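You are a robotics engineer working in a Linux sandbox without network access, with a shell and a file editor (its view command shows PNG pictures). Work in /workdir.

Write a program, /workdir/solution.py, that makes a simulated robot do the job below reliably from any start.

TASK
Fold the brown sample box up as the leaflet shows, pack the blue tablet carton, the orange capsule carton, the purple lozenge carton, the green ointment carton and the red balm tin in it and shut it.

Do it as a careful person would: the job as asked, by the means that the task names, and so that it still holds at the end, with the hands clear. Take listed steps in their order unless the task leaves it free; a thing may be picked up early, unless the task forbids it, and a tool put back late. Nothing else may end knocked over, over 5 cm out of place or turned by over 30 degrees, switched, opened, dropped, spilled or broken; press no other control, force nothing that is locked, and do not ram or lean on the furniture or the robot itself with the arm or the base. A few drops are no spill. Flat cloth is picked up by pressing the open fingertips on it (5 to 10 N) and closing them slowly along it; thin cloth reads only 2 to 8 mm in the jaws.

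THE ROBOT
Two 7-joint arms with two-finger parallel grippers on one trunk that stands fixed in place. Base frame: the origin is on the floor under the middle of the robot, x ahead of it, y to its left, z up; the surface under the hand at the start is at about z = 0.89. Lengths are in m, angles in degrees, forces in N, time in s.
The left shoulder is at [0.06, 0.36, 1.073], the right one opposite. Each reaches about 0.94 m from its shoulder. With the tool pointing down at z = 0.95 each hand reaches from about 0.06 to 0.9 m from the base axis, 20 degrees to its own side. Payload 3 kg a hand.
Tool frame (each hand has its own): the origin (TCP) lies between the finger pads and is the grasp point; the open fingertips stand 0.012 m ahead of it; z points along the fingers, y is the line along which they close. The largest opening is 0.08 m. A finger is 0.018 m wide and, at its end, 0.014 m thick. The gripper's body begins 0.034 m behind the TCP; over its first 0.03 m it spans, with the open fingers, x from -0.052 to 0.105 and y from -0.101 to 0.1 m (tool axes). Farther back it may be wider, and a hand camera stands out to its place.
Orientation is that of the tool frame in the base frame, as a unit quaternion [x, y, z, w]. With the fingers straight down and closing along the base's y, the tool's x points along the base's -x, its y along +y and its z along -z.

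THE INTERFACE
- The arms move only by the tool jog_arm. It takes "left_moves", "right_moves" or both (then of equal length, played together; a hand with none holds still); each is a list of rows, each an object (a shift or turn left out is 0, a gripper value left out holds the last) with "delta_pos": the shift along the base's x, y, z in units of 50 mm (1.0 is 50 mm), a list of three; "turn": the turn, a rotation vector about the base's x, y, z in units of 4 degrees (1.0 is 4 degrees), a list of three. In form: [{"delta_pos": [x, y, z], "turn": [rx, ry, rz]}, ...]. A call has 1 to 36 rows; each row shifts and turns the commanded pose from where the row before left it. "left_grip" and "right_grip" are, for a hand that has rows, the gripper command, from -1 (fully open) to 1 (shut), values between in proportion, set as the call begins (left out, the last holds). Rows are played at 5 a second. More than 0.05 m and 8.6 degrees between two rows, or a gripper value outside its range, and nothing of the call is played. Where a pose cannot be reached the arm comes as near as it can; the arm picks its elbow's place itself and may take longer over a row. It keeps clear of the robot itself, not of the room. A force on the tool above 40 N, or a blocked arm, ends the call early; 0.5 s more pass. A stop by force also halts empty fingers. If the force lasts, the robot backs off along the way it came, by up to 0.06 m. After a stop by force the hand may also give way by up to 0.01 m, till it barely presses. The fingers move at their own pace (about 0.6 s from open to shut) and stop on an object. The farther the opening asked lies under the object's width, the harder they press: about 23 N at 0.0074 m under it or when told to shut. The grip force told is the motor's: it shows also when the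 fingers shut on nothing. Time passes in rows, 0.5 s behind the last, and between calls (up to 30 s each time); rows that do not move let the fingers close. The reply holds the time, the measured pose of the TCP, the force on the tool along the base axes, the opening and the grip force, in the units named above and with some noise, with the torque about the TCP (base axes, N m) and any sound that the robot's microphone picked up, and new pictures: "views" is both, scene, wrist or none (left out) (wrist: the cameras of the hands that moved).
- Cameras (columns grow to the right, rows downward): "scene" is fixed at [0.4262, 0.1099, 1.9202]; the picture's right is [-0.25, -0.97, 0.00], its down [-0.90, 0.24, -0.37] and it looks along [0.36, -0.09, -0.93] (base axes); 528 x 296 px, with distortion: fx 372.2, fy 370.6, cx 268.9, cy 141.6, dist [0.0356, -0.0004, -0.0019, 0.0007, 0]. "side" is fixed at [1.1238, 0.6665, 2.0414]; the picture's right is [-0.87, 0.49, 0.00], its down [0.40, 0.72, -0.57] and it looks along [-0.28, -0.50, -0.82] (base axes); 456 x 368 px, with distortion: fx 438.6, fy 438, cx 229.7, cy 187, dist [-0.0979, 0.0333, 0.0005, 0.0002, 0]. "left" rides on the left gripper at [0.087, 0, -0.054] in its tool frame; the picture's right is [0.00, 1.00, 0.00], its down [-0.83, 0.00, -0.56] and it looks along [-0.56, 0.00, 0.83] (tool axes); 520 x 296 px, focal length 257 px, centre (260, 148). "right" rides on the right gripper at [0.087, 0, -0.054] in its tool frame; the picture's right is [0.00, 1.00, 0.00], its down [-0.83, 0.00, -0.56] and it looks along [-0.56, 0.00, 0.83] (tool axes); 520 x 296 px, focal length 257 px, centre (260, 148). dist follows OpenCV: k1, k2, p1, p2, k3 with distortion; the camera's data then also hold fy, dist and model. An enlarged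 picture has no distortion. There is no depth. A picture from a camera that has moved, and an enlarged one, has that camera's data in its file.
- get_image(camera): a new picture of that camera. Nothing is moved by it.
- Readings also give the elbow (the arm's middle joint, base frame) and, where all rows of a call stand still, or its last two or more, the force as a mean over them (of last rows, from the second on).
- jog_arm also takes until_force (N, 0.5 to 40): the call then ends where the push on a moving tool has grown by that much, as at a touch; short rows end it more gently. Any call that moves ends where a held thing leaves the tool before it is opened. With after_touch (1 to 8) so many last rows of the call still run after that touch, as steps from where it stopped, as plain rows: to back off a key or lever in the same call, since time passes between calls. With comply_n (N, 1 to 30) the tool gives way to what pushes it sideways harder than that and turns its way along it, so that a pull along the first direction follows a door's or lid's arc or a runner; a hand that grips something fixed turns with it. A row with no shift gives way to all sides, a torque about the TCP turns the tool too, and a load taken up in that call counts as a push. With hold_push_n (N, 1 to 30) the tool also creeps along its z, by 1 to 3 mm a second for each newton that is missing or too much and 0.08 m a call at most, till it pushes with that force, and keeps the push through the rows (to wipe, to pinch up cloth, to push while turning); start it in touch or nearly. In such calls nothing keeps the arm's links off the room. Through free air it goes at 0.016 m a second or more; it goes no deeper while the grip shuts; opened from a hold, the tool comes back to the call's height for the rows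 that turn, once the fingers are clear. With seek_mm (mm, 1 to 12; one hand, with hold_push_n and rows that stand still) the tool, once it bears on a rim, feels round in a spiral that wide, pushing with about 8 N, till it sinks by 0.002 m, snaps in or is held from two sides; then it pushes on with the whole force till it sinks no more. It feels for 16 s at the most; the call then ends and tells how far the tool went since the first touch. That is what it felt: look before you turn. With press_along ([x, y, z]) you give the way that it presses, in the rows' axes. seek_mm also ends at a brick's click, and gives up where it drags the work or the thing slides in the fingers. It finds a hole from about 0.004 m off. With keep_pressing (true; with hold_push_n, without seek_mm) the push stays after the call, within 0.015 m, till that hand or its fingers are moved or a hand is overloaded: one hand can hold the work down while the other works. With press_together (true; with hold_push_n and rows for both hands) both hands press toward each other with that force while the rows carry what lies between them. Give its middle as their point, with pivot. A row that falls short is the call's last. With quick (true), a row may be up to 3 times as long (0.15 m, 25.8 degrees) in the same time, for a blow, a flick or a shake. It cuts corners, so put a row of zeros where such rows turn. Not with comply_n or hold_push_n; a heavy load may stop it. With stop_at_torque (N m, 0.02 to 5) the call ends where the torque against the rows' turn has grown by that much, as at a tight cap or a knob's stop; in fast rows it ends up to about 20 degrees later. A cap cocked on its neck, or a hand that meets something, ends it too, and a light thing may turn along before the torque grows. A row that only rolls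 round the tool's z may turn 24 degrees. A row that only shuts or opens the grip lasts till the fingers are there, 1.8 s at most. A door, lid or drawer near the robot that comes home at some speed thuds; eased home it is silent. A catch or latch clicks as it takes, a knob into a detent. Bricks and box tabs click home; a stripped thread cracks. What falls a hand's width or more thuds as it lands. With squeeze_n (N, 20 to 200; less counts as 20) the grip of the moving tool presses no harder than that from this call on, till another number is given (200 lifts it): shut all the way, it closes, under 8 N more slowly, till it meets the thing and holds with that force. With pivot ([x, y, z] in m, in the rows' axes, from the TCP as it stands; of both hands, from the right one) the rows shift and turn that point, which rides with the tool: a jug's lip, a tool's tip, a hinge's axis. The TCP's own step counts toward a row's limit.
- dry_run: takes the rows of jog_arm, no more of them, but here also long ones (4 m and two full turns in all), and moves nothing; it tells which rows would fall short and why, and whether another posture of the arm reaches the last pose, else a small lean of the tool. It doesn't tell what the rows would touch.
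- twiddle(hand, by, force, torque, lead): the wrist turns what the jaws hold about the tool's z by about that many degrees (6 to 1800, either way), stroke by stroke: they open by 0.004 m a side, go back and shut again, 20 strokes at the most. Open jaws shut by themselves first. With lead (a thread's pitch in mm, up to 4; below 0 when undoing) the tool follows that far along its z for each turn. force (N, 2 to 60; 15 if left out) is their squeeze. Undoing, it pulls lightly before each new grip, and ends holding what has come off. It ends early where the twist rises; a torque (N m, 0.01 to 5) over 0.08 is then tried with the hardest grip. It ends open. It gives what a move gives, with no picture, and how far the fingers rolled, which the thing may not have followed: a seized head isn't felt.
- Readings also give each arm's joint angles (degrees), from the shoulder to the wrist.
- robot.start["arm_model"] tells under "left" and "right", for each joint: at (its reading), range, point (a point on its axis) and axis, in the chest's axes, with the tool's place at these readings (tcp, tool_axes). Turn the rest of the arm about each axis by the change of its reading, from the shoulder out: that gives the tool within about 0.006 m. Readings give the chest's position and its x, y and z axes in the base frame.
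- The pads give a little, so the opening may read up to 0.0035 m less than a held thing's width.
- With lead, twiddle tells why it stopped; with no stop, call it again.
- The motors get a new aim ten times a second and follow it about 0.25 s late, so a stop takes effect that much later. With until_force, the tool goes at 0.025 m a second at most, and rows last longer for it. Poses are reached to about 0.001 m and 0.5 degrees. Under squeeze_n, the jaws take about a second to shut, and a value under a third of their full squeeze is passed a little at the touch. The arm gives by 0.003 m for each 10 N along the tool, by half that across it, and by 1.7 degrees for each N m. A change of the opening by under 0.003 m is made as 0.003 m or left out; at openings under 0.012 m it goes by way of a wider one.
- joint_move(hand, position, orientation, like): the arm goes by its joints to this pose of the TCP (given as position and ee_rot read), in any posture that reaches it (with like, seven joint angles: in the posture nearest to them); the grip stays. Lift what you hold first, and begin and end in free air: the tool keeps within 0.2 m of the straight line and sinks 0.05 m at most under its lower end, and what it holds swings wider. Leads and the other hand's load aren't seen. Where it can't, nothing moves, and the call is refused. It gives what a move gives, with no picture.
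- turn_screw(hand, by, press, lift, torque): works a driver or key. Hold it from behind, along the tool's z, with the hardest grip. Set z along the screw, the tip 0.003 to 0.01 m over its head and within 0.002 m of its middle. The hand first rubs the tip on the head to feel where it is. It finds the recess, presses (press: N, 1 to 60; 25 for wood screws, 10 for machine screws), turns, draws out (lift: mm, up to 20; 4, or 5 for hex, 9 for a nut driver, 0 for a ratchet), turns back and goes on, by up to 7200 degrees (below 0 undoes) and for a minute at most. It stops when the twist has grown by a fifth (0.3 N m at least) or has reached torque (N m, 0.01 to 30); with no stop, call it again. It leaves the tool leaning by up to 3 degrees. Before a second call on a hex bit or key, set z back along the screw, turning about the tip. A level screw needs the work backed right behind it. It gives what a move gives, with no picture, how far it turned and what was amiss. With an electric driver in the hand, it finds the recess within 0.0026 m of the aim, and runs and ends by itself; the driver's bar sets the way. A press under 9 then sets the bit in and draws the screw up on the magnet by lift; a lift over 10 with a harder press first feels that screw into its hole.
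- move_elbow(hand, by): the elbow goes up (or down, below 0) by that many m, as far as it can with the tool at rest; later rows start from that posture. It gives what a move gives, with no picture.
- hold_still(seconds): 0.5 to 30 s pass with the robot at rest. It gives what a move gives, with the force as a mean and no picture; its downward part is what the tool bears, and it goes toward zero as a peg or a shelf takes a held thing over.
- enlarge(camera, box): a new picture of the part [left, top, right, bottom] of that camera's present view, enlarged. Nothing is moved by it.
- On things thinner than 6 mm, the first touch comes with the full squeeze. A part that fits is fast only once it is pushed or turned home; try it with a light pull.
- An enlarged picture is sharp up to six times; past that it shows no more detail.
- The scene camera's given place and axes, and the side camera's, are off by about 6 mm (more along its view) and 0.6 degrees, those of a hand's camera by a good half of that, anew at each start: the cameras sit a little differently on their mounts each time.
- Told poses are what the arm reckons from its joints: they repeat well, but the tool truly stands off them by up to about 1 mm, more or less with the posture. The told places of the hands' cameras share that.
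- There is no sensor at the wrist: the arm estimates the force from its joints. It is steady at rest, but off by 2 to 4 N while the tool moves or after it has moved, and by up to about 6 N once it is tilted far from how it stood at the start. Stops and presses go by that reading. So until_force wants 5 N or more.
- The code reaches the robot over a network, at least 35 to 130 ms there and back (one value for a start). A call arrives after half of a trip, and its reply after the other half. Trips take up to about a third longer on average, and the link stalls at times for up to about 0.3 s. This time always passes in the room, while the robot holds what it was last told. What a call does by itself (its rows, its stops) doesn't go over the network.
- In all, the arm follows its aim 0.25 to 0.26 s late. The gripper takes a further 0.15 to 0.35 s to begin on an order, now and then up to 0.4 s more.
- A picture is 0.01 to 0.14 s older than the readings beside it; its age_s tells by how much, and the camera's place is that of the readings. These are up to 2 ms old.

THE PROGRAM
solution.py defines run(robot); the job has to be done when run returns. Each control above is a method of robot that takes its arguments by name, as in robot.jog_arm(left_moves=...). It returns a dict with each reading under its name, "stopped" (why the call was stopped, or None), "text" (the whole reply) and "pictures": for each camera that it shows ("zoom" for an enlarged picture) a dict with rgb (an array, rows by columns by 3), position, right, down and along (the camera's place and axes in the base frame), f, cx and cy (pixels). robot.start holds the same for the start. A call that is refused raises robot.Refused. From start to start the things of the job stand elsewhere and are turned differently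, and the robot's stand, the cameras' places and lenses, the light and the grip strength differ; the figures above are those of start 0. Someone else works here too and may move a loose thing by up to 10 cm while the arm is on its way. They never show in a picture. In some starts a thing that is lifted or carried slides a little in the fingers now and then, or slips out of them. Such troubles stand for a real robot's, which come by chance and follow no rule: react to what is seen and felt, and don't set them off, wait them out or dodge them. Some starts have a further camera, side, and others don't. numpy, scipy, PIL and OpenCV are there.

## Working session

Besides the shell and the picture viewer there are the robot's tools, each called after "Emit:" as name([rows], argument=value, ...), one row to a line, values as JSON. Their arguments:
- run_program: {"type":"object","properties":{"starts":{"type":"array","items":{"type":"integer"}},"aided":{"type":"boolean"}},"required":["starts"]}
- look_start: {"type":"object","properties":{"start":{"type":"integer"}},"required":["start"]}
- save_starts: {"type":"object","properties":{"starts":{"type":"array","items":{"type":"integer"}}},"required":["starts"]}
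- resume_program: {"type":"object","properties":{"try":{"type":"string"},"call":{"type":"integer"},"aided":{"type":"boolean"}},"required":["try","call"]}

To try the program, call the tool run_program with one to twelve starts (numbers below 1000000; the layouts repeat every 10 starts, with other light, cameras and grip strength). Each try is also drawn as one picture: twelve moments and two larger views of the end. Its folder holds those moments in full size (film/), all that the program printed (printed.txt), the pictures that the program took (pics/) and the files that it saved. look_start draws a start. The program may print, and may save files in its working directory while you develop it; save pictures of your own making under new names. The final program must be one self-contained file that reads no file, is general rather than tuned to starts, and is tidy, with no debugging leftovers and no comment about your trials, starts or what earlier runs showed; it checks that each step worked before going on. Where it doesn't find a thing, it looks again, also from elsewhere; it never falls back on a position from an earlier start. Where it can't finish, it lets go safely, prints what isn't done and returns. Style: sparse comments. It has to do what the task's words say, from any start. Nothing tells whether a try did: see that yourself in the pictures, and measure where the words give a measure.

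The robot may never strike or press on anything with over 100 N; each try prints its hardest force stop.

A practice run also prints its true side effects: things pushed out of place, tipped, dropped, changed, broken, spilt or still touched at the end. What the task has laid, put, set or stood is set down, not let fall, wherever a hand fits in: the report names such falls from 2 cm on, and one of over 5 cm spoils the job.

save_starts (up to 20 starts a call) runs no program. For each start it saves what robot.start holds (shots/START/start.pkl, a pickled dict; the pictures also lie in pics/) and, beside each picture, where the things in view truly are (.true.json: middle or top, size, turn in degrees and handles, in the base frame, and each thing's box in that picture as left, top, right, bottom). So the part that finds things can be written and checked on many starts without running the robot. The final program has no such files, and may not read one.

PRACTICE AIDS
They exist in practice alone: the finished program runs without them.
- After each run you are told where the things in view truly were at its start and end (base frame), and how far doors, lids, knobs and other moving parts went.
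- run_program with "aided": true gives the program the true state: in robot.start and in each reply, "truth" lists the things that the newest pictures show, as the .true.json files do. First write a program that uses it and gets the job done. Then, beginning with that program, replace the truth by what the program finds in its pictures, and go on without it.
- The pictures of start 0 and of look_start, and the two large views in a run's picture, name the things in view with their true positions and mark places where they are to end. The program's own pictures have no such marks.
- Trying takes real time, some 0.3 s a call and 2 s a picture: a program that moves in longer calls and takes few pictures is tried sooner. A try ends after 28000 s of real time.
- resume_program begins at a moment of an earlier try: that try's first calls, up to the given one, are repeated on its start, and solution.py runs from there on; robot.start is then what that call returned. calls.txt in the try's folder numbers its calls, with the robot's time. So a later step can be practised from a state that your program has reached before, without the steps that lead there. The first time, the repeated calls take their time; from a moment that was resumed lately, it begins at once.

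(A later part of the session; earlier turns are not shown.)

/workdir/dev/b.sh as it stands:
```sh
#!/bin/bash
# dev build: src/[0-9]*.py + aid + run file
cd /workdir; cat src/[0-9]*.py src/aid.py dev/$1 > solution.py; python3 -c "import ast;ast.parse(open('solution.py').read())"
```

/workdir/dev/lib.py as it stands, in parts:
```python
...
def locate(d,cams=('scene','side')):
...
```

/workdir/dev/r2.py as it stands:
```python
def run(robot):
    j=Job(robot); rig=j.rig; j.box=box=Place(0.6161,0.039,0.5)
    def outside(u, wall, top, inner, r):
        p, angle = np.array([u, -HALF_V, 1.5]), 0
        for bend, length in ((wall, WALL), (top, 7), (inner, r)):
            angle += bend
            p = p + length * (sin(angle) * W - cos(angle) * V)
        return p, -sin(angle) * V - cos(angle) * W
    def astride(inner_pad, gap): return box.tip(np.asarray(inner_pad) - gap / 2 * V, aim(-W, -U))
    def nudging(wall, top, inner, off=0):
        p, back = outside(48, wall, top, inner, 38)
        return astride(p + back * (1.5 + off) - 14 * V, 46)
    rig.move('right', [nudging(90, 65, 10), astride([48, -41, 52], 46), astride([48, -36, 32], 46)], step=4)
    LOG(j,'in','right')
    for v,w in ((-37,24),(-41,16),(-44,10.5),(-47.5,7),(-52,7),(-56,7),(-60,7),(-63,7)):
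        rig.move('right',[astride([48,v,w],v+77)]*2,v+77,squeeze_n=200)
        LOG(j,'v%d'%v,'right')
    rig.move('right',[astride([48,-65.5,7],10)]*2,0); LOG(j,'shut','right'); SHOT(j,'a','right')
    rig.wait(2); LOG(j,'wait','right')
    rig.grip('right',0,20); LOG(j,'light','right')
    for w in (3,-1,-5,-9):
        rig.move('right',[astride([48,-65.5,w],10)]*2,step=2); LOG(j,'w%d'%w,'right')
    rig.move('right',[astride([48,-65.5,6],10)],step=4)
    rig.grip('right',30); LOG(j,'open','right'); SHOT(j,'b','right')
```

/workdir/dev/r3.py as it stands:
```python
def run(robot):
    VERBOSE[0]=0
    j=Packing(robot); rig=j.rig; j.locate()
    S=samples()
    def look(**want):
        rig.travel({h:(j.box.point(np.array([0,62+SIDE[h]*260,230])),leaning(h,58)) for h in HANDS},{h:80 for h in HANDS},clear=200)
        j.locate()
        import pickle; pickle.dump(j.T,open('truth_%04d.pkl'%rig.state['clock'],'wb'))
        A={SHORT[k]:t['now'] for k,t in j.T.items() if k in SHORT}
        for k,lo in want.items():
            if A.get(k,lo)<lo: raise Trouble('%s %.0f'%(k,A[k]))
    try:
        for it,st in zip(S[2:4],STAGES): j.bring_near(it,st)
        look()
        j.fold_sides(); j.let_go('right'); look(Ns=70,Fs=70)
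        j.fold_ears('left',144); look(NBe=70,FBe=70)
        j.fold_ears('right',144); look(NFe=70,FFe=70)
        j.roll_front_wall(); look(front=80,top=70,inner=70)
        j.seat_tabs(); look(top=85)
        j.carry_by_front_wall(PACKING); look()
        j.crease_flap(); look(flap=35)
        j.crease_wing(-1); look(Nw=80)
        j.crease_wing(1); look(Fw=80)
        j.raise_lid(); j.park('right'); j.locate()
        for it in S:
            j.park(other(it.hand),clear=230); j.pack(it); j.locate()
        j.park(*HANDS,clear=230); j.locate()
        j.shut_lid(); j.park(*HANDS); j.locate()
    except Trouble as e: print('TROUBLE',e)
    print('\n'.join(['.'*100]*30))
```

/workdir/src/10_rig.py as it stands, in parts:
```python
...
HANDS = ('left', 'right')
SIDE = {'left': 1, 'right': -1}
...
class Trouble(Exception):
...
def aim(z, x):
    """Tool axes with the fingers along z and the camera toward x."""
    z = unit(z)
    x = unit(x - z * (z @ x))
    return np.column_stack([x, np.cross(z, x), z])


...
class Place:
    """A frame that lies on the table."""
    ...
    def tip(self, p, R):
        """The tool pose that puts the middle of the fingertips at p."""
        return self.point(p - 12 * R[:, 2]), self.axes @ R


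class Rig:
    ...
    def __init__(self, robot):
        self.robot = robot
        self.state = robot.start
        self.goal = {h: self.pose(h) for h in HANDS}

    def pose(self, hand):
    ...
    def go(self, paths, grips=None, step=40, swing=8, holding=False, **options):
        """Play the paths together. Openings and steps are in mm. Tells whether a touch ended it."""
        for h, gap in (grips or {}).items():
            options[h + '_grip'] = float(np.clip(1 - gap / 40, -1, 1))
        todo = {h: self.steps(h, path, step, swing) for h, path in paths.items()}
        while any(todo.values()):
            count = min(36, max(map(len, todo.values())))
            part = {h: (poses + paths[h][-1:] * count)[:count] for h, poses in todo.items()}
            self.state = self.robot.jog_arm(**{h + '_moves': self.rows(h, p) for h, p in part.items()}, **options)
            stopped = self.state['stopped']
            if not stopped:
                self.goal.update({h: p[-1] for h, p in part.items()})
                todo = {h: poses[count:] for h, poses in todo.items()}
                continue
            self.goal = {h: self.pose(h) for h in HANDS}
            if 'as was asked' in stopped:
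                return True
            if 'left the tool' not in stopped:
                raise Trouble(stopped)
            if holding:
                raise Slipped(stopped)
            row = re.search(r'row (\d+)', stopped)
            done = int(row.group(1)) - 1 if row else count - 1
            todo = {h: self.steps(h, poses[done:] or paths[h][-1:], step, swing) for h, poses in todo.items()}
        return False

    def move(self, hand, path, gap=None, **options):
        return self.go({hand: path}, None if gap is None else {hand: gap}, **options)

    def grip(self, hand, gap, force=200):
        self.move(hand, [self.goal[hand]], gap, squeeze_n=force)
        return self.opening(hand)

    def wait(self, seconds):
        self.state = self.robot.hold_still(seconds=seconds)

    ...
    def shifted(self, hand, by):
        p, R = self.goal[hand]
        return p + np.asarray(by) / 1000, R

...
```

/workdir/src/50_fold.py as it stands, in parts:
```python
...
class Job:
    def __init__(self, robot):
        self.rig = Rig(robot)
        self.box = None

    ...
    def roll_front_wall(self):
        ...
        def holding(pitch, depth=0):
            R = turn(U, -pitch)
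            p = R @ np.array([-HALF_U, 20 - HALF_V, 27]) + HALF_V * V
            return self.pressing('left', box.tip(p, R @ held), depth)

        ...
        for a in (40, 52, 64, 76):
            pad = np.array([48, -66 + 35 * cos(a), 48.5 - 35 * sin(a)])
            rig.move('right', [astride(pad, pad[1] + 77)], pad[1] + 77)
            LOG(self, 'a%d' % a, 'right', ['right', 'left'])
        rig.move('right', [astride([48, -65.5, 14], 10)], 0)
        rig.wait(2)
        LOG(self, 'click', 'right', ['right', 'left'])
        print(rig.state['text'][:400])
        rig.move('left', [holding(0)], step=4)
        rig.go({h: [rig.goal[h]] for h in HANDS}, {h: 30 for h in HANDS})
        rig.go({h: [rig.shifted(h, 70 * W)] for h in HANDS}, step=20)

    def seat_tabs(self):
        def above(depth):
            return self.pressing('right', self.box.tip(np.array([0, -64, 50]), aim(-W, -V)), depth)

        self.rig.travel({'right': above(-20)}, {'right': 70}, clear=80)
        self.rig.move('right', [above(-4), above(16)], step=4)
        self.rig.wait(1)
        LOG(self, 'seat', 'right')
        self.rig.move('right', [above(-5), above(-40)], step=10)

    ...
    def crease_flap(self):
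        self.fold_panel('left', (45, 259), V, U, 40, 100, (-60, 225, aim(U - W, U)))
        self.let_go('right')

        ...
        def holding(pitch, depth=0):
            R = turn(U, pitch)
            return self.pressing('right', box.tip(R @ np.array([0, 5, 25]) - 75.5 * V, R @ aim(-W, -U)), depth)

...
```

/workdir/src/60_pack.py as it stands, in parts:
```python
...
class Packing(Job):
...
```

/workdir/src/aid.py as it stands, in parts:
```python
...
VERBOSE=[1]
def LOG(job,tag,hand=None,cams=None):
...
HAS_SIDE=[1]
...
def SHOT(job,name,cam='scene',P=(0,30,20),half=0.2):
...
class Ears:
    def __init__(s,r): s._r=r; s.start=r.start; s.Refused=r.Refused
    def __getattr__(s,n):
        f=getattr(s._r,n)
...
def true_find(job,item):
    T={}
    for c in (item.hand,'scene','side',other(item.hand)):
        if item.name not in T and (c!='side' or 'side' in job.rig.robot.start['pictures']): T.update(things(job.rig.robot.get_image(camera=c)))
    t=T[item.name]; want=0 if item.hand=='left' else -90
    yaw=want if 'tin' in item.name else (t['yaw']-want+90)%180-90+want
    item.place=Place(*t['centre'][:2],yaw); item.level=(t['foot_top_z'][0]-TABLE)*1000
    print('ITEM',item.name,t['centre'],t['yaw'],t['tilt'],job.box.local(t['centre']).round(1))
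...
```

```bash
cd /workdir
python3 - <<'E'
s=open('/workdir/src/50_fold.py').read()
a=s.index("        rig.move('right', [nudging(90, 65, 10)")
b=s.index("        rig.move('left', [holding(0)], step=4)\n        rig.go({h: [rig.goal[h]]")
s=s[:a]+"""        rig.move('right', [nudging(90, 65, 10), astride([48, -41, 52], 46)], step=4)
        self.lock_tabs()
"""+s[b:]
s=s.replace("""    def seat_tabs(self):""","""    def lock_tabs(self):
        \"\"\"Swing the inner wall down between the fingers, then push it into the slots with a light grip.\"\"\"
        rig = self.rig

        def astride(gap, w):
            return self.box.tip(np.array([48, gap / 2 - 77 + 1.5 * (gap < 12), w]), aim(-W, -U))

        rig.move('right', [astride(41, 32)], 41, step=4, squeeze_n=200)
        rig.clicks = 0
        for gap, w in ((40, 24), (36, 16), (33, 10.5), (29, 7), (23, 7)):
            rig.move('right', [astride(gap, w)] * 2, gap)
        for push in (14, 16, 18):
            rig.move('right', [astride(16, 7)] * 2, 16, squeeze_n=200)
            rig.move('right', [astride(10, 7)] * 2, 0)
            LOG(self, 'shut', 'right', ['right'])
            rig.grip('right', 0, 20)
            rig.move('right', [astride(10, 7 - push)] * 2, step=2)
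            LOG(self, 'pushed', 'right', ['right'])
            rig.move('right', [astride(10, 6)], step=5)
            if rig.clicks >= 2:
                return
        raise Trouble('the tabs did not click into their slots')

    def seat_tabs(self):""")
s=s.replace("LOG(self, 'seat', 'right')","LOG(self, 'seat', 'right', ['right'])")
open('/workdir/src/50_fold.py','w').write(s)
s=open('/workdir/src/10_rig.py').read()
s=s.replace("""            stopped = self.state['stopped']
""","""            self.clicks += ' '.join(re.findall(r'heard:.*', self.state['text'])).count('click')
            stopped = self.state['stopped']
""").replace("""        self.state = robot.start
""","""        self.state = robot.start
        self.clicks = 0
""")
open('/workdir/src/10_rig.py','w').write(s)
s=open('/workdir/src/aid.py').read()
s=s.replace("def __init__(s,r): s._r=r; s.start=r.start; s.Refused=r.Refused","def __init__(s,r):\n        s._r=r; s.start=dict(r.start); s.Refused=r.Refused; s.start.setdefault('arm_model',{h:{'point':[[0.06,0.36*SIDE[h],0]]} for h in HANDS})")
s=s.replace("""        if item.name not in T and (c!='side' or 'side' in job.rig.robot.start['pictures']): T.update""","""        if item.name not in T and (c!='side' or HAS_SIDE[0]): T.update""")
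open('/workdir/src/aid.py','w').write(s)
s=open('/workdir/dev/r3.py').read()
s=s.replace("    print('\\n'.join(['.'*100]*30))\n","    print('\\n'.join(['.'*100]*1))\n")
open('/workdir/dev/r3.py','w').write(s)
a=s.index("        for it,st in zip"); b=s.index("        j.seat_tabs()")
r=s[:a]+"""        rig.move('right',[j.box.tip(np.array([48,-64,52]),aim(-W,-U))],step=4)
        j.lock_tabs(); print(sorted(rig.state))
        rig.go({h: [rig.goal[h]] for h in HANDS}, {h: 30 for h in HANDS}, squeeze_n=200)
        rig.go({h: [rig.shifted(h, 70 * W)] for h in HANDS}, step=20)
        look()
"""+s[b:]
r=r.replace("rig=j.rig; j.locate()","rig=j.rig; j.box=Place(0.6161,0.039,0.5)")
open('/workdir/dev/r2.py','w').write(r)
E
dev/b.sh r2.py
```

```text
(no output)
```

Emit:
resume_program(try="041_start33", call=166, aided=true)

```text
start 33: the program ran to its end; ended at 436 s after 51 calls; force stops 1, the hardest at 40 N; side effects: sb box lid is still touched; picture: runs/043_start33/film.png
truly, at the start (base frame, m): brown sample box middle [0.645, -0.008, 0.891], turned -19.0 degrees; blue tablet carton middle [0.614, -0.298, 0.903], turned -106.0 degrees; brown sample box inside top [0.646, -0.006, 0.893], turned -19.0 degrees; orange capsule carton middle [0.686, -0.318, 0.903], turned -106.0 degrees; purple lozenge carton middle [0.925, 0.254, 0.903], turned -158.0 degrees; green ointment carton middle [0.957, 0.175, 0.904], turned -158.0 degrees; red balm tin middle [0.758, -0.338, 0.903], turned -106.0 degrees; brown sample box left back ear middle [0.563, 0.123, 0.891], turned to 0.0 degrees (shut 90.0, open 0.0); brown sample box left side middle [0.531, 0.031, 0.891], turned to 0.0 degrees (shut 90.0, open 0.0); brown sample box left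 lid wing middle [0.603, 0.211, 0.891], turned to 0.0 degrees (shut 90.0, open 0.0); brown sample box back wall middle [0.677, 0.085, 0.891], turned to -0.0 degrees (shut 90.0, open 0.0); steel sample tray middle [0.686, -0.318, 0.896], turned -106.0 degrees; brown sample box left front ear middle [0.499, -0.064, 0.891], turned to -0.0 degrees (shut 90.0, open 0.0); brown sample box lid middle [0.706, 0.172, 0.891], turned to -0.0 degrees (shut 90.0, open 0.0); brown sample box inner wall middle [0.597, -0.151, 0.891], turned to -0.0 degrees (shut 90.0, open 0.0); brown sample box wall top middle [0.605, -0.126, 0.891], turned to -0.0 degrees (shut 90.0, open 0.0)
truly, at the end (base frame, m): brown sample box middle [0.62, -0.083, 0.892], turned -2.0 degrees; blue tablet carton middle [0.614, -0.298, 0.903], turned -106.0 degrees; brown sample box inside top [0.62, -0.081, 0.893], turned -2.0 degrees; orange capsule carton middle [0.686, -0.318, 0.903], turned -106.0 degrees; purple lozenge carton middle [0.741, 0.519, 0.899], turned -180.0 degrees; green ointment carton middle [0.74, 0.43, 0.9], turned -179.0 degrees; red balm tin middle [0.758, -0.338, 0.903], turned -106.0 degrees; brown sample box lid flap middle [0.628, 0.195, 0.892], turned to 0.1 degrees (shut 90.0, open 0.0); brown sample box left lid wing middle [0.516, 0.113, 0.892], turned to 0.3 degrees (shut 90.0, open 0.0); brown sample box lid middle [0.626, 0.107, 0.891], turned to 0.0 degrees (shut 90.0, open 0.0); brown sample box right lid wing middle [0.736, 0.107, 0.892], turned to 0.3 degrees (shut 90.0, open 0.0); brown sample box back wall middle [0.623, 0.015, 0.891], turned to -0.0 degrees (shut 90.0, open 0.0); brown sample box left back ear middle [0.552, -0.008, 0.915], turned to 84.7 degrees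 (shut 90.0, open 0.0); brown sample box right back ear middle [0.693, -0.012, 0.915], turned to 84.6 degrees (shut 90.0, open 0.0); brown sample box left side middle [0.524, -0.08, 0.915], turned to 89.5 degrees (shut 90.0, open 0.0); steel sample tray middle [0.933, 0.236, 0.896], turned -158.0 degrees
truly, parts that move: brown sample box left back ear turns from 90 (shut) to 0 (open) degrees: 0 at the start, 0 to 84.8 on the way, 84.7 at the end; brown sample box left side turns from 90 (shut) to 0 (open) degrees: 0 at the start, 0 to 90.6 on the way, 89.5 at the end; brown sample box left lid wing turns from 90 (shut) to 0 (open) degrees: 0 at the start, 0 to 0.3 on the way, 0.3 at the end; brown sample box back wall turns from 90 (shut) to 0 (open) degrees: -0 at the start, -0.3 to 0.1 on the way, -0 at the end; brown sample box left front ear turns from 90 (shut) to 0 (open) degrees: -0 at the start, -0 to 94.9 on the way, 89.6 at the end; brown sample box lid turns from 90 (shut) to 0 (open) degrees: -0 at the start, -0 to -0 on the way, 0 at the end; brown sample box inner wall turns from 90 (shut) to 0 (open) degrees: -0 at the start, -0 to 108.4 on the way, 89.9 at the end; brown sample box wall top turns from 90 (shut) to 0 (open) degrees: -0 at the start, -0 to 98 on the way, 89.2 at the end
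  shut t=359 | R [ 48 -71  10] e[0 0 3] F[-4  0  7] o9.1 g30 | L [-97  20  25] e[0 0 0] F[ 0  0 13] o2.7 g32 | Ns=89.7 Fs=88.4 NFe=89.6 FFe=89.6 NBe=84.8 front=89.9 top=71.8 inner=108.4 
   ! jog_arm heard: click, click
  pushed t=362 | R [ 49 -70   6] e[ 1  0 13] F[-9 -6 26] o9.4 g20 | L [-97  20  25] e[-1  0  0] F[ 1 -1 12] o2.7 g32 | Ns=89.6 Fs=88.8 NFe=89.6 FFe=89.6 NBe=84.8 front=89.7 top=80.8 inner=99.7 heard: click, click
['chest axes', 'chest position', 'clock', 'left_contact_force', 'left_ee_rot', 'left_elbow', 'left_ft_torque', 'left_grip_force', 'left_joint angles', 'left_opening', 'left_position', 'pictures', "right joints allow a turn about the tool's z of", 'right_contact_force', 'right_ee_rot', 'right_elbow', 'right_ft_torque', 'right_grip_force', 'right_joint angles', 'right_opening', 'right_position', 'stopped', 'text', 'truth']
BOX [0.616 0.04 ] 0.0 tilt 0 NFe=89.6 FFe=89.6 front=89.5 top=80.6 inner=98.4
  seat t=386 | R [ -1 -63  50] e[ 1  2 16] F[-5 -1 30] o69.9 g0 | L [ -6 312 219] e[-1  0  1] F[-1  0 -1] o79.6 g0 | Ns=89.6 Fs=89.3 NFe=89.7 FFe=89.9 NBe=84.7 FBe=84.7 front=90.1 top=90.2 inner=88.9 
BOX [0.6156 0.0399] 0.4 tilt 0 Ns=89.6 NFe=89.6 FFe=89.6 front=89.4 top=90.3 inner=88.8
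  pinch t=402 | R [  0 -70  25] e[0 0 0] F[-1 -1  2] o9.4 g32 | L [  3 312 224] e[0 0 0] F[ 0 -2  0] o79.6 g0 |  
BOX [ 0.6256 -0.0793] -0.3 tilt 0 Ns=89.6 Fs=89.2 NBe=84.7 FBe=84.6 front=89.4 top=89.2 inner=89.9
   ! jog_arm stops so far: 1, the hardest at 40 N
   ! jog_arm stopped in row 1 (right hand): the force on the tool passed its limit at 40 N (the readings are from after the stop); the commanded pose is now the measured one
TROUBLE stopped in row 1 (right hand): the force on the tool passed its limit at 40 N (the readings are from after the stop); the commanded pose is now the measured one
....................................................................................................
```

```bash
cd /workdir; tail -8 runs/043_start33/calls.txt; ls runs/043_start33/film; grep -n "sq\|BOX" runs/028_start4/printed.txt | cut -c1-200 | head -8
```

```text
210 427.8 s jog_arm
211 429.1 s jog_arm
212 429.9 s jog_arm
213 430.9 s jog_arm
214 432.2 s jog_arm
215 433.0 s jog_arm
216 434.3 s jog_arm
217 435.5 s jog_arm
00_346s.png
01_364s.png
02_364s.png
03_374s.png
04_395s.png
05_395s.png
06_395s.png
07_395s.png
08_413s.png
09_435s.png
10_435s.png
11_436s.png
1:BOX [0.6184 0.037 ] 0.5 tilt 0 NFe=89.6 NBe=84.5 front=89.6 top=76.2 inner=102.6
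3:BOX [ 0.6257 -0.0803] 0.3 tilt 0 Ns=88.6 Fs=88.6 NBe=84.5 front=89.5 top=77.3 inner=101.6
4:  sq t=343 | L [ 45 263   2] e[ 2  3 10] F[-2  9 25] o69.0 g18 | R [-60 225   9] e[ 1  1 12] F[-1 -3 23] o0.0 g34 | Ns=88.6 Fs=88.6 NBe=84.5 FBe=85.0 
13:BOX [ 0.6214 -0.082 ] -0.5 tilt 0 Ns=88.6 Fs=88.6 NBe=84.4 front=89.5 top=78.6 inner=100.4 flap=53.4
14:  sq t=402 | L [-97 216   1] e[1 0 9] F[-5  4 22] o67.8 g17 | R [ 24 141   7] e[ 1  1 15] F[-2 -3 25] o0.0 g34 | Ns=88.6 Fs=88.6 NBe=84.4 FBe=85.0 flap=53.4 Nw=1.2 
23:BOX [ 0.6207 -0.0821] -0.7 tilt 0 Ns=88.7 Fs=88.6 NBe=84.4 FBe=84.9 top=78.7 flap=53.3 Nw=94.3
24:  sq t=448 | L [ 97 215   2] e[ 3 -1 13] F[ 5  1 19] o65.2 g15 | R [-25 141   6] e[ 1  1 14] F[-2 -3 23] o0.0 g34 | Ns=88.7 Fs=88.6 NBe=84.4 FBe=84.9 inner=100.2 flap=53.3 Nw=94.3 Fw=1.3 
33:BOX [ 0.6203 -0.083 ] -0.0 tilt 0 Ns=88.7 Fs=88.7 NBe=84.4 front=89.5 top=78.7 inner=100.2 flap=53.3 Nw=94.2
```

View /workdir/runs/043_start33/film.png

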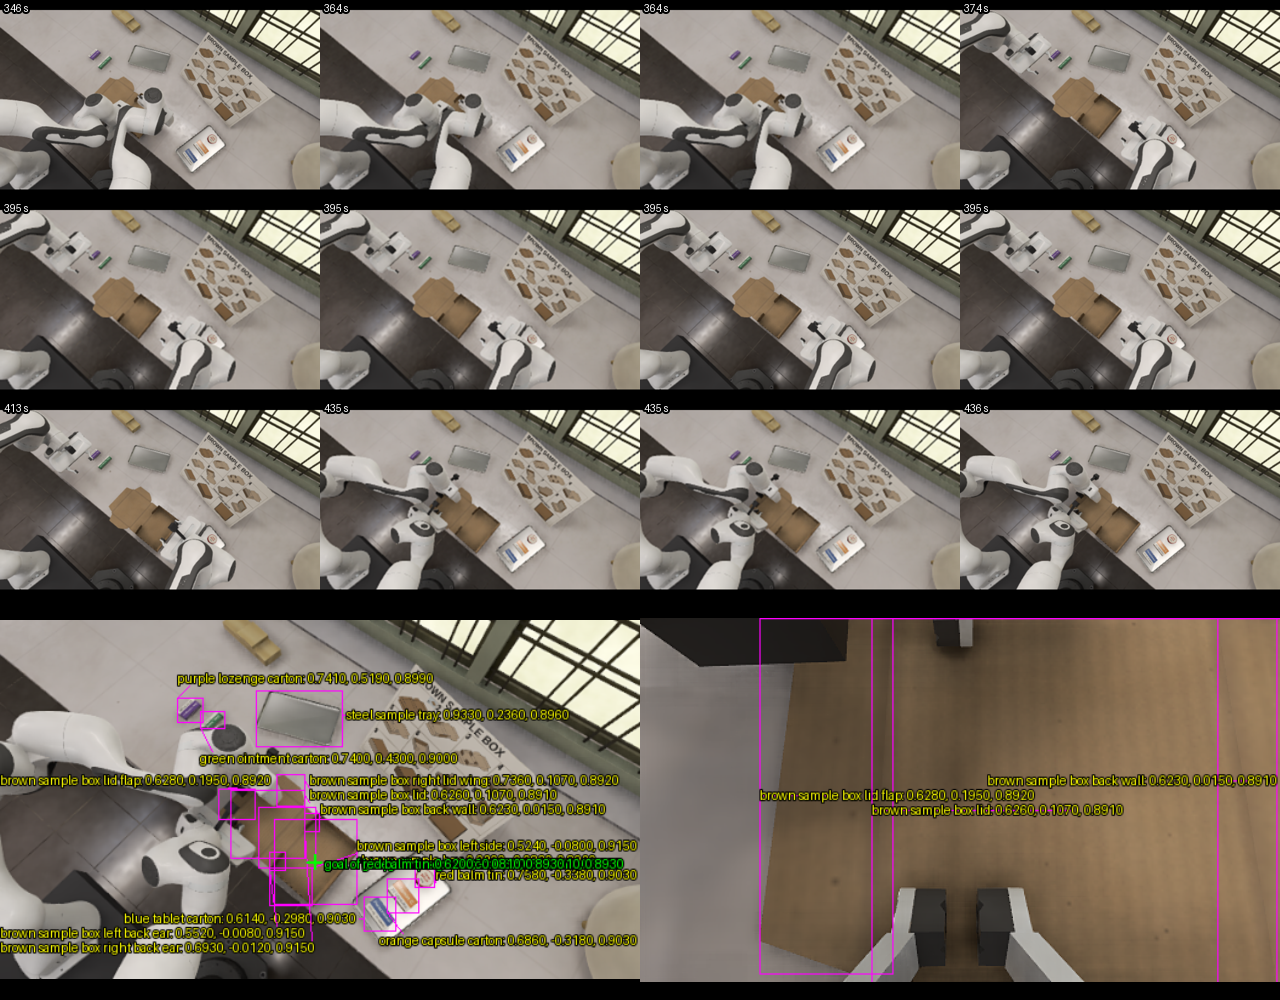

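```bash
cd /workdir; awk '$1>200' runs/043_start33/calls.txt | tr '\n' ';'; cat > dev/r2.py <<'E'
def run(robot):
    j=Packing(robot); rig=j.rig; j.box=Place(0.6256,-0.0793,-0.3)
    go=rig.go
    def g(*a,**k):
        try: return go(*a,**k)
        finally: LOG(j,'go','right'); print('    ',rig.state.get('right_joint angles'),rig.state.get('right_elbow'),rig.state.get('right_ft_torque'))
    rig.go=g; VERBOSE[0]=0
    try: j.crease_flap()
    except Trouble as e: print(e); print(rig.state['text'][:900]); SHOT(j,'a','scene',P=(-60,200,40)); SHOT(j,'b','left')
E
dev/b.sh r2.py
```

```text
201 406.6 s jog_arm;202 407.9 s jog_arm;203 413.1 s jog_arm;204 413.2 s get_image;205 413.3 s get_image;206 413.4 s get_image;207 413.5 s get_image;208 422.1 s jog_arm;209 426.8 s jog_arm;210 427.8 s jog_arm;211 429.1 s jog_arm;212 429.9 s jog_arm;213 430.9 s jog_arm;214 432.2 s jog_arm;215 433.0 s jog_arm;216 434.3 s jog_arm;217 435.5 s jog_arm;
```

Emit:
resume_program(try="043_start33", call=209, aided=true)

```text
start 33: the program ran to its end; ended at 469 s after 24 calls; force stops 0; side effects: none; picture: runs/044_start33/film.png
truly, at the start (base frame, m): brown sample box middle [0.645, -0.008, 0.891], turned -19.0 degrees; blue tablet carton middle [0.614, -0.298, 0.903], turned -106.0 degrees; brown sample box inside top [0.646, -0.006, 0.893], turned -19.0 degrees; orange capsule carton middle [0.686, -0.318, 0.903], turned -106.0 degrees; purple lozenge carton middle [0.925, 0.254, 0.903], turned -158.0 degrees; green ointment carton middle [0.957, 0.175, 0.904], turned -158.0 degrees; red balm tin middle [0.758, -0.338, 0.903], turned -106.0 degrees; brown sample box left back ear middle [0.563, 0.123, 0.891], turned to 0.0 degrees (shut 90.0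, open 0.0); brown sample box left side middle [0.531, 0.031, 0.891], turned to 0.0 degrees (shut 90.0, open 0.0); brown sample box left lid wing middle [0.603, 0.211, 0.891], turned to 0.0 degrees (shut 90.0, open 0.0); brown sample box back wall middle [0.677, 0.085, 0.891], turned to -0.0 degrees (shut 90.0, open 0.0); steel sample tray middle [0.686, -0.318, 0.896], turned -106.0 degrees; brown sample box left front ear middle [0.499, -0.064, 0.891], turned to -0.0 degrees (shut 90.0, open 0.0); brown sample box lid middle [0.706, 0.172, 0.891], turned to -0.0 degrees (shut 90.0, open 0.0); brown sample box inner wall middle [0.597, -0.151, 0.891], turned to -0.0 degrees (shut 90.0, open 0.0); brown sample box wall top middle [0.605, -0.126, 0.891], turned to -0.0 degrees (shut 90.0, open 0.0)
truly, at the end (base frame, m): brown sample box middle [0.62, -0.081, 0.892], turned -1.0 degrees; blue tablet carton middle [0.614, -0.298, 0.903], turned -106.0 degrees; brown sample box inside top [0.62, -0.079, 0.893], turned -1.0 degrees; orange capsule carton middle [0.686, -0.318, 0.903], turned -106.0 degrees; purple lozenge carton middle [0.741, 0.519, 0.899], turned -180.0 degrees; green ointment carton middle [0.74, 0.43, 0.9], turned -179.0 degrees; red balm tin middle [0.758, -0.338, 0.903], turned -106.0 degrees; brown sample box lid flap middle [0.626, 0.19, 0.907], turned to 52.4 degrees (shut 90.0, open 0.0); brown sample box left lid wing middle [0.514, 0.114, 0.892], turned to 0.4 degrees (shut 90.0, open 0.0); brown sample box lid middle [0.624, 0.109, 0.892], turned to 0.0 degrees (shut 90.0, open 0.0); brown sample box right lid wing middle [0.734, 0.11, 0.892], turned to 0.3 degrees (shut 90.0, open 0.0); brown sample box left back ear middle [0.551,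 -0.007, 0.915], turned to 84.7 degrees (shut 90.0, open 0.0); brown sample box back wall middle [0.622, 0.017, 0.892], turned to -0.0 degrees (shut 90.0, open 0.0); brown sample box right back ear middle [0.692, -0.009, 0.915], turned to 84.6 degrees (shut 90.0, open 0.0); brown sample box left side middle [0.524, -0.079, 0.915], turned to 89.5 degrees (shut 90.0, open 0.0); brown sample box right side middle [0.717, -0.083, 0.915], turned to 89.2 degrees (shut 90.0, open 0.0)
truly, parts that move: brown sample box left back ear turns from 90 (shut) to 0 (open) degrees: 0 at the start, 0 to 84.8 on the way, 84.7 at the end; brown sample box left side turns from 90 (shut) to 0 (open) degrees: 0 at the start, 0 to 90.6 on the way, 89.5 at the end; brown sample box left lid wing turns from 90 (shut) to 0 (open) degrees: 0 at the start, 0 to 0.4 on the way, 0.4 at the end; brown sample box back wall turns from 90 (shut) to 0 (open) degrees: -0 at the start, -0.3 to 0.1 on the way, -0 at the end; brown sample box left front ear turns from 90 (shut) to 0 (open) degrees: -0 at the start, -0 to 94.9 on the way, 89.6 at the end; brown sample box lid turns from 90 (shut) to 0 (open) degrees: -0 at the start, -0 to -0 on the way, 0 at the end; brown sample box inner wall turns from 90 (shut) to 0 (open) degrees: -0 at the start, -0 to 108.4 on the way, 89.9 at the end; brown sample box wall top turns from 90 (shut) to 0 (open) degrees: -0 at the start, -0 to 98 on the way, 89.2 at the end
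2] [-0.01, -0.03, -0.05]
  go t=444 | R [-60 225   9] e[ 1  1 13] F[-3 -3 26] o0.0 g24 | L [ 45 265   3] e[0 0 0] F[ 1 -1  1] o79.7 g0 |  
     [63.7, 33.5, -17.8, 104.8, -65.4, 26.7, -72.2] [0.1889, -0.1561, 1.2932] [-0.03, 0.0, -0.08]
  open t=444 | L [ 45 265   3] e[0 0 0] F[ 1 -1  1] o79.7 g0 | R [-60 225   9] e[ 1  1 13] F[-3 -3 26] o0.0 g24 |  
  go t=446 | R [-60 225   9] e[ 1  1 13] F[-3 -3 26] o0.0 g24 | L [ 45 251  20] e[ 0  3 -2] F[ 0  5 -4] o80.0 g0 |  
     [63.7, 33.5, -17.8, 104.8, -65.4, 26.7, -72.2] [0.1889, -0.1561, 1.2932] [-0.03, -0.01, -0.08]
  s2 t=446 | L [ 45 251  20] e[ 0  3 -2] F[ 0  5 -4] o80.0 g0 | R [-60 225   9] e[ 1  1 13] F[-3 -3 26] o0.0 g24 | Ns=89.5 Fs=89.2 NBe=84.7 FBe=84.6 flap=31.7 
  go t=448 | R [-60 225   9] e[ 1  1 13] F[-2 -3 26] o0.0 g23 | L [ 45 265   3] e[0 1 0] F[-1  1  2] o80.0 g1 |  
     [63.7, 33.5, -17.8, 104.8, -65.4, 26.7, -72.2] [0.1889, -0.1561, 1.2932] [-0.04, 0.0, -0.08]
  open t=448 | L [ 45 265   3] e[0 1 0] F[-1  1  2] o80.0 g1 | R [-60 225   9] e[ 1  1 13] F[-2 -3 26] o0.0 g23 |  
  go t=451 | R [-60 224  10] e[ 1  1 13] F[-2 -3 26] o0.0 g24 | L [ 45 227  33] e[0 3 0] F[0 3 2] o80.0 g1 |  
     [63.7, 33.5, -17.8, 104.8, -65.4, 26.8, -72.2] [0.1889, -0.1561, 1.2932] [-0.04, -0.01, -0.1]
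  s2 t=451 | L [ 45 227  33] e[0 3 0] F[0 3 2] o80.0 g1 | R [-60 224  10] e[ 1  1 13] F[-2 -3 26] o0.0 g24 | Ns=89.5 Fs=89.2 NBe=84.7 FBe=84.6 flap=76.7 
  go t=454 | R [-60 224  10] e[ 1  1 13] F[-2 -3 26] o0.0 g23 | L [ 45 218  32] e[0 3 0] F[0 3 0] o80.0 g1 |  
     [63.7, 33.5, -17.8, 104.8, -65.4, 26.7, -72.2] [0.1889, -0.1561, 1.2932] [-0.05, -0.01, -0.09]
  over t=464 | L [ 45 218  31] e[0 2 0] F[1 3 1] o80.0 g2 | R [-60 224  10] e[ 1  1 13] F[-2 -3 26] o0.0 g24 |  
  go t=467 | R [-60 224  10] e[ 1  1 13] F[-2 -3 26] o0.0 g24 | L [ 45 240  68] e[0 1 1] F[ 0 -1 -1] o79.8 g0 |  
     [63.7, 33.5, -17.8, 104.8, -65.4, 26.7, -72.2] [0.1889, -0.1561, 1.2932] [-0.04, -0.01, -0.07]
  off t=467 | L [ 45 240  68] e[0 1 1] F[ 0 -1 -1] o79.8 g0 | R [-60 224  10] e[ 1  1 13] F[-2 -3 26] o0.0 g24 |  
  go t=468 | R [-61 224  10] e[0 1 1] F[-1  2  4] o0.0 g24 | L [ 45 240  67] e[0 1 0] F[ 1 -1 -1] o79.8 g0 |  
     [63.4, 33.2, -17.2, 105.0, -64.7, 27.0, -73.3] [0.1891, -0.1573, 1.2938] [0.06, 0.07, -0.06]
  go t=469 | R [-104  224   75] e[ 0  0 -1] F[-3  1  1] o0.0 g24 | L [ 46 240  66] e[ 1  1 -1] F[ 0 -1 -1] o79.8 g0 |  
     [65.5, 22.1, -14.8, 111.6, -62.2, 33.2, -76.9] [0.1591, -0.193, 1.336] [-0.07, 0.04, 0.02]
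```

```bash
cd /workdir; head -24 runs/044_start33/printed.txt | cut -c1-170 | grep -v "^     \["; tail -3 runs/043_start33/printed.txt | cut -c1-200
```

```text
  go t=428 | R [-60 225  48] e[0 0 0] F[-2 -1  1] o0.0 g24 | L [ 45 263  32] e[0 0 1] F[-1 -1  0] o79.6 g0 |  
  go t=429 | R [-60 225  14] e[0 0 0] F[-3  1  2] o0.0 g24 | L [ 45 263  32] e[0 0 0] F[ 0 -2 -1] o79.6 g0 |  
  go t=431 | R [-60 225  10] e[ 1  1 10] F[-2 -2 21] o0.0 g24 | L [ 45 263  32] e[0 0 0] F[ 0 -1 -1] o79.6 g0 |  
  go t=432 | R [-60 225   9] e[ 1  1 13] F[-1 -1 25] o0.0 g24 | L [ 45 263  32] e[0 0 0] F[ 0 -1 -1] o79.6 g0 |  
  go t=433 | R [-60 225   9] e[ 1  1 13] F[-1 -1 25] o0.0 g24 | L [ 45 264   7] e[ 0  1 -1] F[-1 -1 -2] o79.6 g0 |  
  go t=435 | R [-60 225  10] e[ 1  1 13] F[ 0  0 24] o0.0 g24 | L [ 46 264   2] e[2 1 9] F[-1  0 15] o79.6 g0 |  
  go t=435 | R [-60 225  10] e[ 1  1 13] F[ 0  0 24] o0.0 g24 | L [ 46 264   2] e[ 2  1 11] F[ 0  2 19] o79.6 g0 |  
  go t=437 | R [-60 225  10] e[ 1  1 13] F[ 1  1 24] o0.0 g24 | L [ 46 263   2] e[ 2  3 11] F[-3  6 21] o69.4 g13 |  
  go t=437 | R [-60 225  10] e[ 1  1 13] F[ 1  0 25] o0.0 g24 | L [ 46 264   2] e[ 2  4 11] F[ 0  8 22] o67.0 g17 |  
  sq t=437 | L [ 46 264   2] e[ 2  4 11] F[ 0  8 22] o67.0 g17 | R [-60 225  10] e[ 1  1 13] F[ 1  0 25] o0.0 g24 |  
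found [ 0.     -0.4565  0.    ]
  go t=440 | R [-60 225  10] e[ 1  1 13] F[-1 -1 25] o0.0 g23 | L [ 46 264   9] e[3 5 9] F[-1 13 18] o61.7 g10 |  
  s1 t=440 | L [ 46 264   9] e[3 5 9] F[-1 13 18] o61.7 g10 | R [-60 225  10] e[ 1  1 13] F[-1 -1 25] o0.0 g23 | Ns=89.5 NBe=84.7 FBe=84.6 flap=20.9 
  go t=442 | R [-60 225   9] e[ 1  1 13] F[-2 -2 26] o0.0 g24 | L [ 45 259  14] e[ 0  0 -1] F[ 0  0 -1] o58.8 g0 |  
   ! jog_arm stopped in row 1 (right hand): the force on the tool passed its limit at 40 N (the readings are from after the stop); the commanded pose is now the measured one
TROUBLE stopped in row 1 (right hand): the force on the tool passed its limit at 40 N (the readings are from after the stop); the commanded pose is now the measured one
....................................................................................................
```

```bash
cd /workdir; ls runs/044_start33/pics runs/043_start33/pics | tr '\n' ' '; cat dev/sheet.py; grep -l "passed its limit" runs/*/printed.txt
```

```text
runs/043_start33/pics: 201_right.json 201_right.png 211_right.json 211_right.png 214_right.json 214_right.png 220_scene.json 220_scene.png 221_side.json 221_side.png 222_left.json 222_left.png 223_right.json 223_right.png 227_right.json 227_right.png 231_scene.json 231_scene.png 232_side.json 232_side.png 233_left.json 233_left.png 234_right.json 234_right.png 241_scene.json 241_scene.png 242_side.json 242_side.png 243_left.json 243_left.png 244_right.json 244_right.png  runs/044_start33/pics: 260_left.json 260_left.png 265_left.json 265_left.png 269_left.json 269_left.png import sys,glob
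from PIL import Image,ImageDraw
run=sorted(glob.glob('/workdir/runs/*'))[-1] if sys.argv[1]=='last' else '/workdir/runs/'+sys.argv[1]
cols=int(sys.argv[2]); fs=[f for a in sys.argv[3:] for f in sorted(glob.glob(f'{run}/{a}.png'))]
ims=[Image.open(f) for f in fs]
W=max(i.size[0] for i in ims);H=max(i.size[1] for i in ims)
M=Image.new('RGB',(W*cols,H*((len(ims)+cols-1)//cols)))
for k,(i,f) in enumerate(zip(ims,fs)):
    i=i.convert('RGB');ImageDraw.Draw(i).text((3,3),f.split('/')[-1][:-4],fill=(255,0,0)); M.paste(i,((k%cols)*W,(k//cols)*H))
M.save('/workdir/view/s.png');print(run,M.size)
runs/010_start4/printed.txt
runs/011_start4/printed.txt
runs/012_start4/printed.txt
runs/017_start4/printed.txt
runs/021_start4/printed.txt
runs/023_start4/printed.txt
runs/032_start4/printed.txt
runs/039_start23/printed.txt
runs/039_start26/printed.txt
runs/043_start33/printed.txt
```

View /workdir/runs/044_start33/film.png

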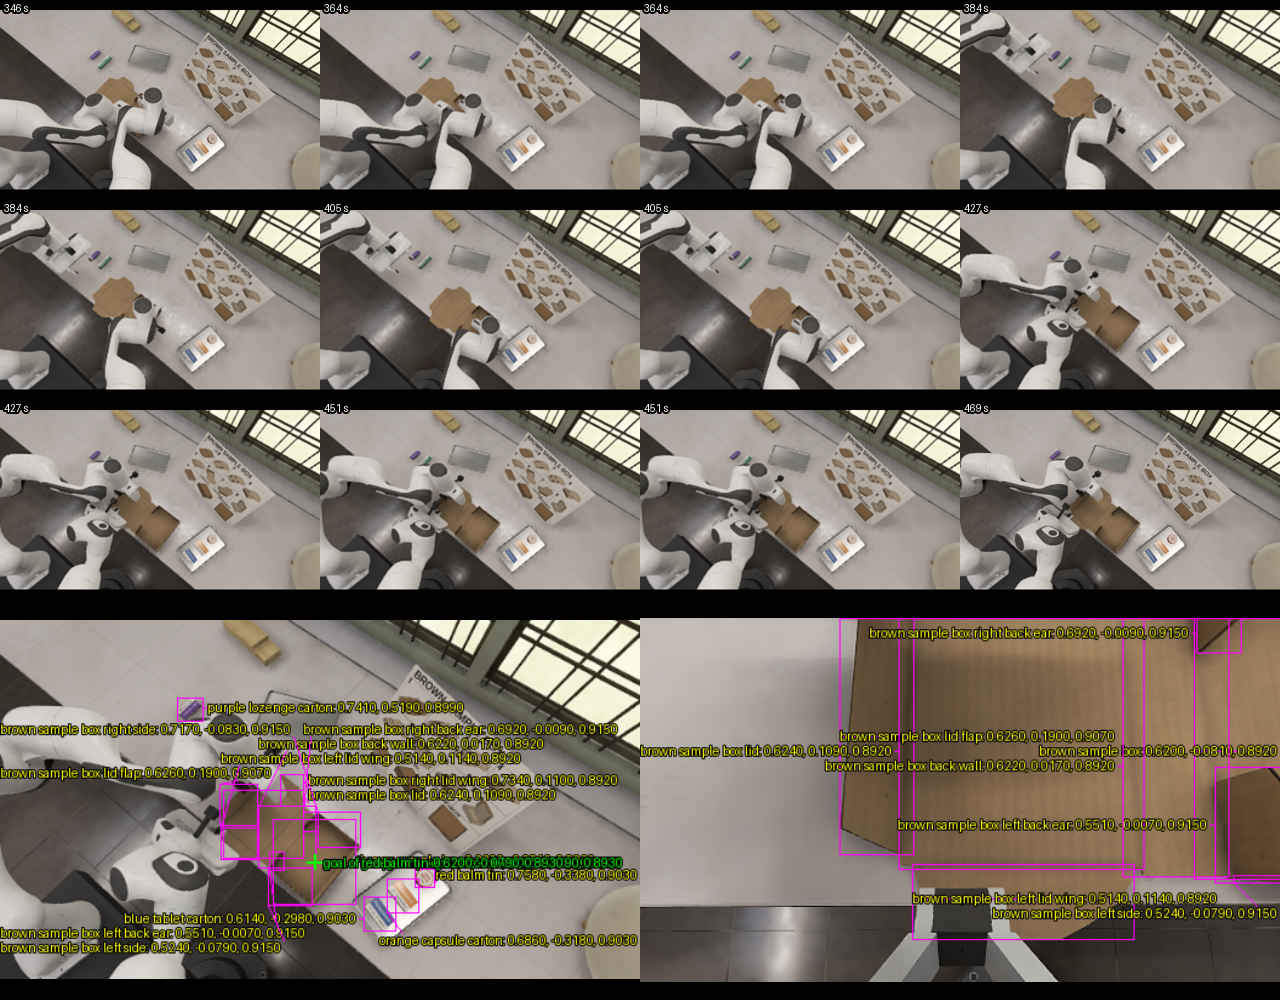

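```bash
cd /workdir; python3 - <<'E'
s=open('/workdir/dev/r3.py').read()
a=s.index("        for it,st in zip"); b=s.index("        j.crease_flap()")
r=s[:a]+"""        LOG(j,'before','right',['right']); print(rig.state['text'][:700])
        rig.wait(0.5); LOG(j,'wait','right')
        rig.move('left',[rig.goal['left']],80); rig.go({h:[rig.shifted(h,30*W)] for h in HANDS},step=10); look()
"""+s[b:]
r=r.replace("rig=j.rig; j.locate()","rig=j.rig; j.box=Place(0.6256,-0.0793,-0.3)")
open('/workdir/dev/r2.py','w').write(r)
E
dev/b.sh r2.py
```

```text
(no output)
```

Emit:
resume_program(try="043_start33", call=216, aided=true)

```text
start 33: the program ran to its end; ended at 539 s after 58 calls; force stops 2, the hardest at 45 N; side effects: sb box lid is still touched; picture: runs/045_start33/film.png
truly, at the start (base frame, m): brown sample box middle [0.645, -0.008, 0.891], turned -19.0 degrees; blue tablet carton middle [0.614, -0.298, 0.903], turned -106.0 degrees; brown sample box inside top [0.646, -0.006, 0.893], turned -19.0 degrees; orange capsule carton middle [0.686, -0.318, 0.903], turned -106.0 degrees; purple lozenge carton middle [0.925, 0.254, 0.903], turned -158.0 degrees; green ointment carton middle [0.957, 0.175, 0.904], turned -158.0 degrees; red balm tin middle [0.758, -0.338, 0.903], turned -106.0 degrees; brown sample box left back ear middle [0.563, 0.123, 0.891], turned to 0.0 degrees (shut 90.0, open 0.0); brown sample box left side middle [0.531, 0.031, 0.891], turned to 0.0 degrees (shut 90.0, open 0.0); brown sample box left lid wing middle [0.603, 0.211, 0.891], turned to 0.0 degrees (shut 90.0, open 0.0); brown sample box back wall middle [0.677, 0.085, 0.891], turned to -0.0 degrees (shut 90.0, open 0.0); steel sample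 tray middle [0.686, -0.318, 0.896], turned -106.0 degrees; brown sample box left front ear middle [0.499, -0.064, 0.891], turned to -0.0 degrees (shut 90.0, open 0.0); brown sample box lid middle [0.706, 0.172, 0.891], turned to -0.0 degrees (shut 90.0, open 0.0); brown sample box inner wall middle [0.597, -0.151, 0.891], turned to -0.0 degrees (shut 90.0, open 0.0); brown sample box wall top middle [0.605, -0.126, 0.891], turned to -0.0 degrees (shut 90.0, open 0.0)
truly, at the end (base frame, m): brown sample box middle [0.616, -0.085, 0.892], turned -3.0 degrees; blue tablet carton middle [0.614, -0.298, 0.903], turned -106.0 degrees; brown sample box inside top [0.616, -0.084, 0.893], turned -3.0 degrees; orange capsule carton middle [0.686, -0.318, 0.903], turned -106.0 degrees; purple lozenge carton middle [0.741, 0.519, 0.899], turned -180.0 degrees; green ointment carton middle [0.74, 0.43, 0.9], turned -179.0 degrees; red balm tin middle [0.758, -0.338, 0.903], turned -106.0 degrees; brown sample box left lid wing middle [0.517, 0.113, 0.892], turned to 1.3 degrees (shut 90.0, open 0.0); brown sample box back wall middle [0.622, 0.012, 0.892], turned to -0.0 degrees (shut 90.0, open 0.0); brown sample box lid middle [0.627, 0.105, 0.891], turned to 0.0 degrees (shut 90.0, open 0.0); brown sample box right back ear middle [0.691, -0.016, 0.915], turned to 84.5 degrees (shut 90.0, open 0.0); brown sample box right lid wing middle [0.736, 0.102, 0.892], turned to 0.3 degrees (shut 90.0, open 0.0); brown sample box left back ear middle [0.55, -0.009, 0.915], turned to 84.6 degrees (shut 90.0, open 0.0); brown sample box lid flap middle [0.631, 0.185, 0.907], turned to 52.1 degrees (shut 90.0, open 0.0); brown sample box right side middle [0.713, -0.091, 0.915],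 turned to 89.2 degrees (shut 90.0, open 0.0); brown sample box left side middle [0.52, -0.08, 0.915], turned to 89.5 degrees (shut 90.0, open 0.0)
truly, parts that move: brown sample box left back ear turns from 90 (shut) to 0 (open) degrees: 0 at the start, 0 to 84.7 on the way, 84.6 at the end; brown sample box left side turns from 90 (shut) to 0 (open) degrees: 0 at the start, 0 to 89.6 on the way, 89.5 at the end; brown sample box left lid wing turns from 90 (shut) to 0 (open) degrees: 0 at the start, 0 to 4.2 on the way, 1.3 at the end; brown sample box back wall turns from 90 (shut) to 0 (open) degrees: -0 at the start, -0.2 to -0 on the way, -0 at the end; brown sample box left front ear turns from 90 (shut) to 0 (open) degrees: -0 at the start, -0 to -0 on the way, -0 at the end; brown sample box lid turns from 90 (shut) to 0 (open) degrees: -0 at the start, -0 to 0.2 on the way, 0 at the end; brown sample box inner wall turns from 90 (shut) to 0 (open) degrees: -0 at the start, -0 to 89.9 on the way, 89.9 at the end; brown sample box wall top turns from 90 (shut) to 0 (open) degrees: -0 at the start, -0 to 89.2 on the way, 89.2 at the end
lap=76.9 
   ! jog_arm stops so far: 1, the hardest at 40 N
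   ! hold_still stops so far: 1, the hardest at 40 N
  over t=497 | L [ 47 217  32] e[2 2 0] F[0 2 1] o80.0 g1 | R [-60 224  10] e[ 1  0 11] F[-3 -3 26] o0.0 g25 |  
   ! jog_arm stops so far: 1, the hardest at 40 N
  off t=499 | L [ 46 239  67] e[1 1 0] F[ 0  0 -2] o79.8 g0 | R [-60 224  10] e[ 1  0 11] F[-3 -3 26] o0.0 g25 |  
   ! jog_arm stops so far: 1, the hardest at 40 N
   ! jog_arm stops so far: 1, the hardest at 40 N
   ! jog_arm stops so far: 1, the hardest at 40 N
   ! jog_arm stops so far: 1, the hardest at 40 N
BOX [ 0.6144 -0.085 ] -2.9 tilt 0 Ns=89.5 Fs=89.2 front=89.4 top=89.2 inner=89.9 flap=52.1
   ! jog_arm stops so far: 1, the hardest at 40 N
   ! jog_arm stops so far: 1, the hardest at 40 N
   ! jog_arm stops so far: 1, the hardest at 40 N
   ! jog_arm stops so far: 1, the hardest at 40 N
   ! jog_arm stops so far: 1, the hardest at 40 N
   ! jog_arm stops so far: 1, the hardest at 40 N
   ! jog_arm stops so far: 1, the hardest at 40 N
   ! jog_arm stops so far: 1, the hardest at 40 N
   ! jog_arm stops so far: 1, the hardest at 40 N
  sq t=530 | L [-94 214   1] e[ 1 -1  9] F[-4  3 21] o71.6 g18 | R [ 24 141   7] e[ 1  1 14] F[-4  0 25] o0.0 g16 |  
found [1.5103 0.     0.    ]
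   ! jog_arm stops so far: 1, the hardest at 40 N
  s1 t=532 | L [-94 215   2] e[-1 -1  1] F[-5  4 22] o71.2 g18 | R [ 24 141   7] e[ 1  1 14] F[-4  0 25] o0.0 g16 | Ns=89.5 Fs=89.2 NBe=84.7 FBe=84.6 inner=89.9 flap=52.1 Nw=2.5 
   ! jog_arm stops so far: 1, the hardest at 40 N
   ! jog_arm stops so far: 1, the hardest at 40 N
   ! jog_arm stops so far: 1, the hardest at 40 N
  open t=536 | L [-97 215   1] e[-1  0 -1] F[-3  0  4] o79.2 g0 | R [ 25 141   7] e[ 2  1 14] F[-4 -1 25] o0.0 g16 |  
   ! jog_arm stops so far: 1, the hardest at 40 N
  s2 t=538 | L [-90 215   2] e[-10   0 -21] F[-3  0  1] o79.4 g0 | R [ 25 141   7] e[ 2  1 14] F[-4 -1 26] o0.0 g16 | Ns=89.5 Fs=89.2 NBe=84.6 FBe=84.5 inner=89.9 flap=52.1 Nw=1.3 
   ! jog_arm stops so far: 2, the hardest at 45 N
   ! jog_arm stopped in row 4 (left hand): the force on the tool passed its limit at 45 N (the readings are from after the stop); the commanded pose is now the measured one
TROUBLE stopped in row 4 (left hand): the force on the tool passed its limit at 45 N (the readings are from after the stop); the commanded pose is now the measured one
....................................................................................................
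```

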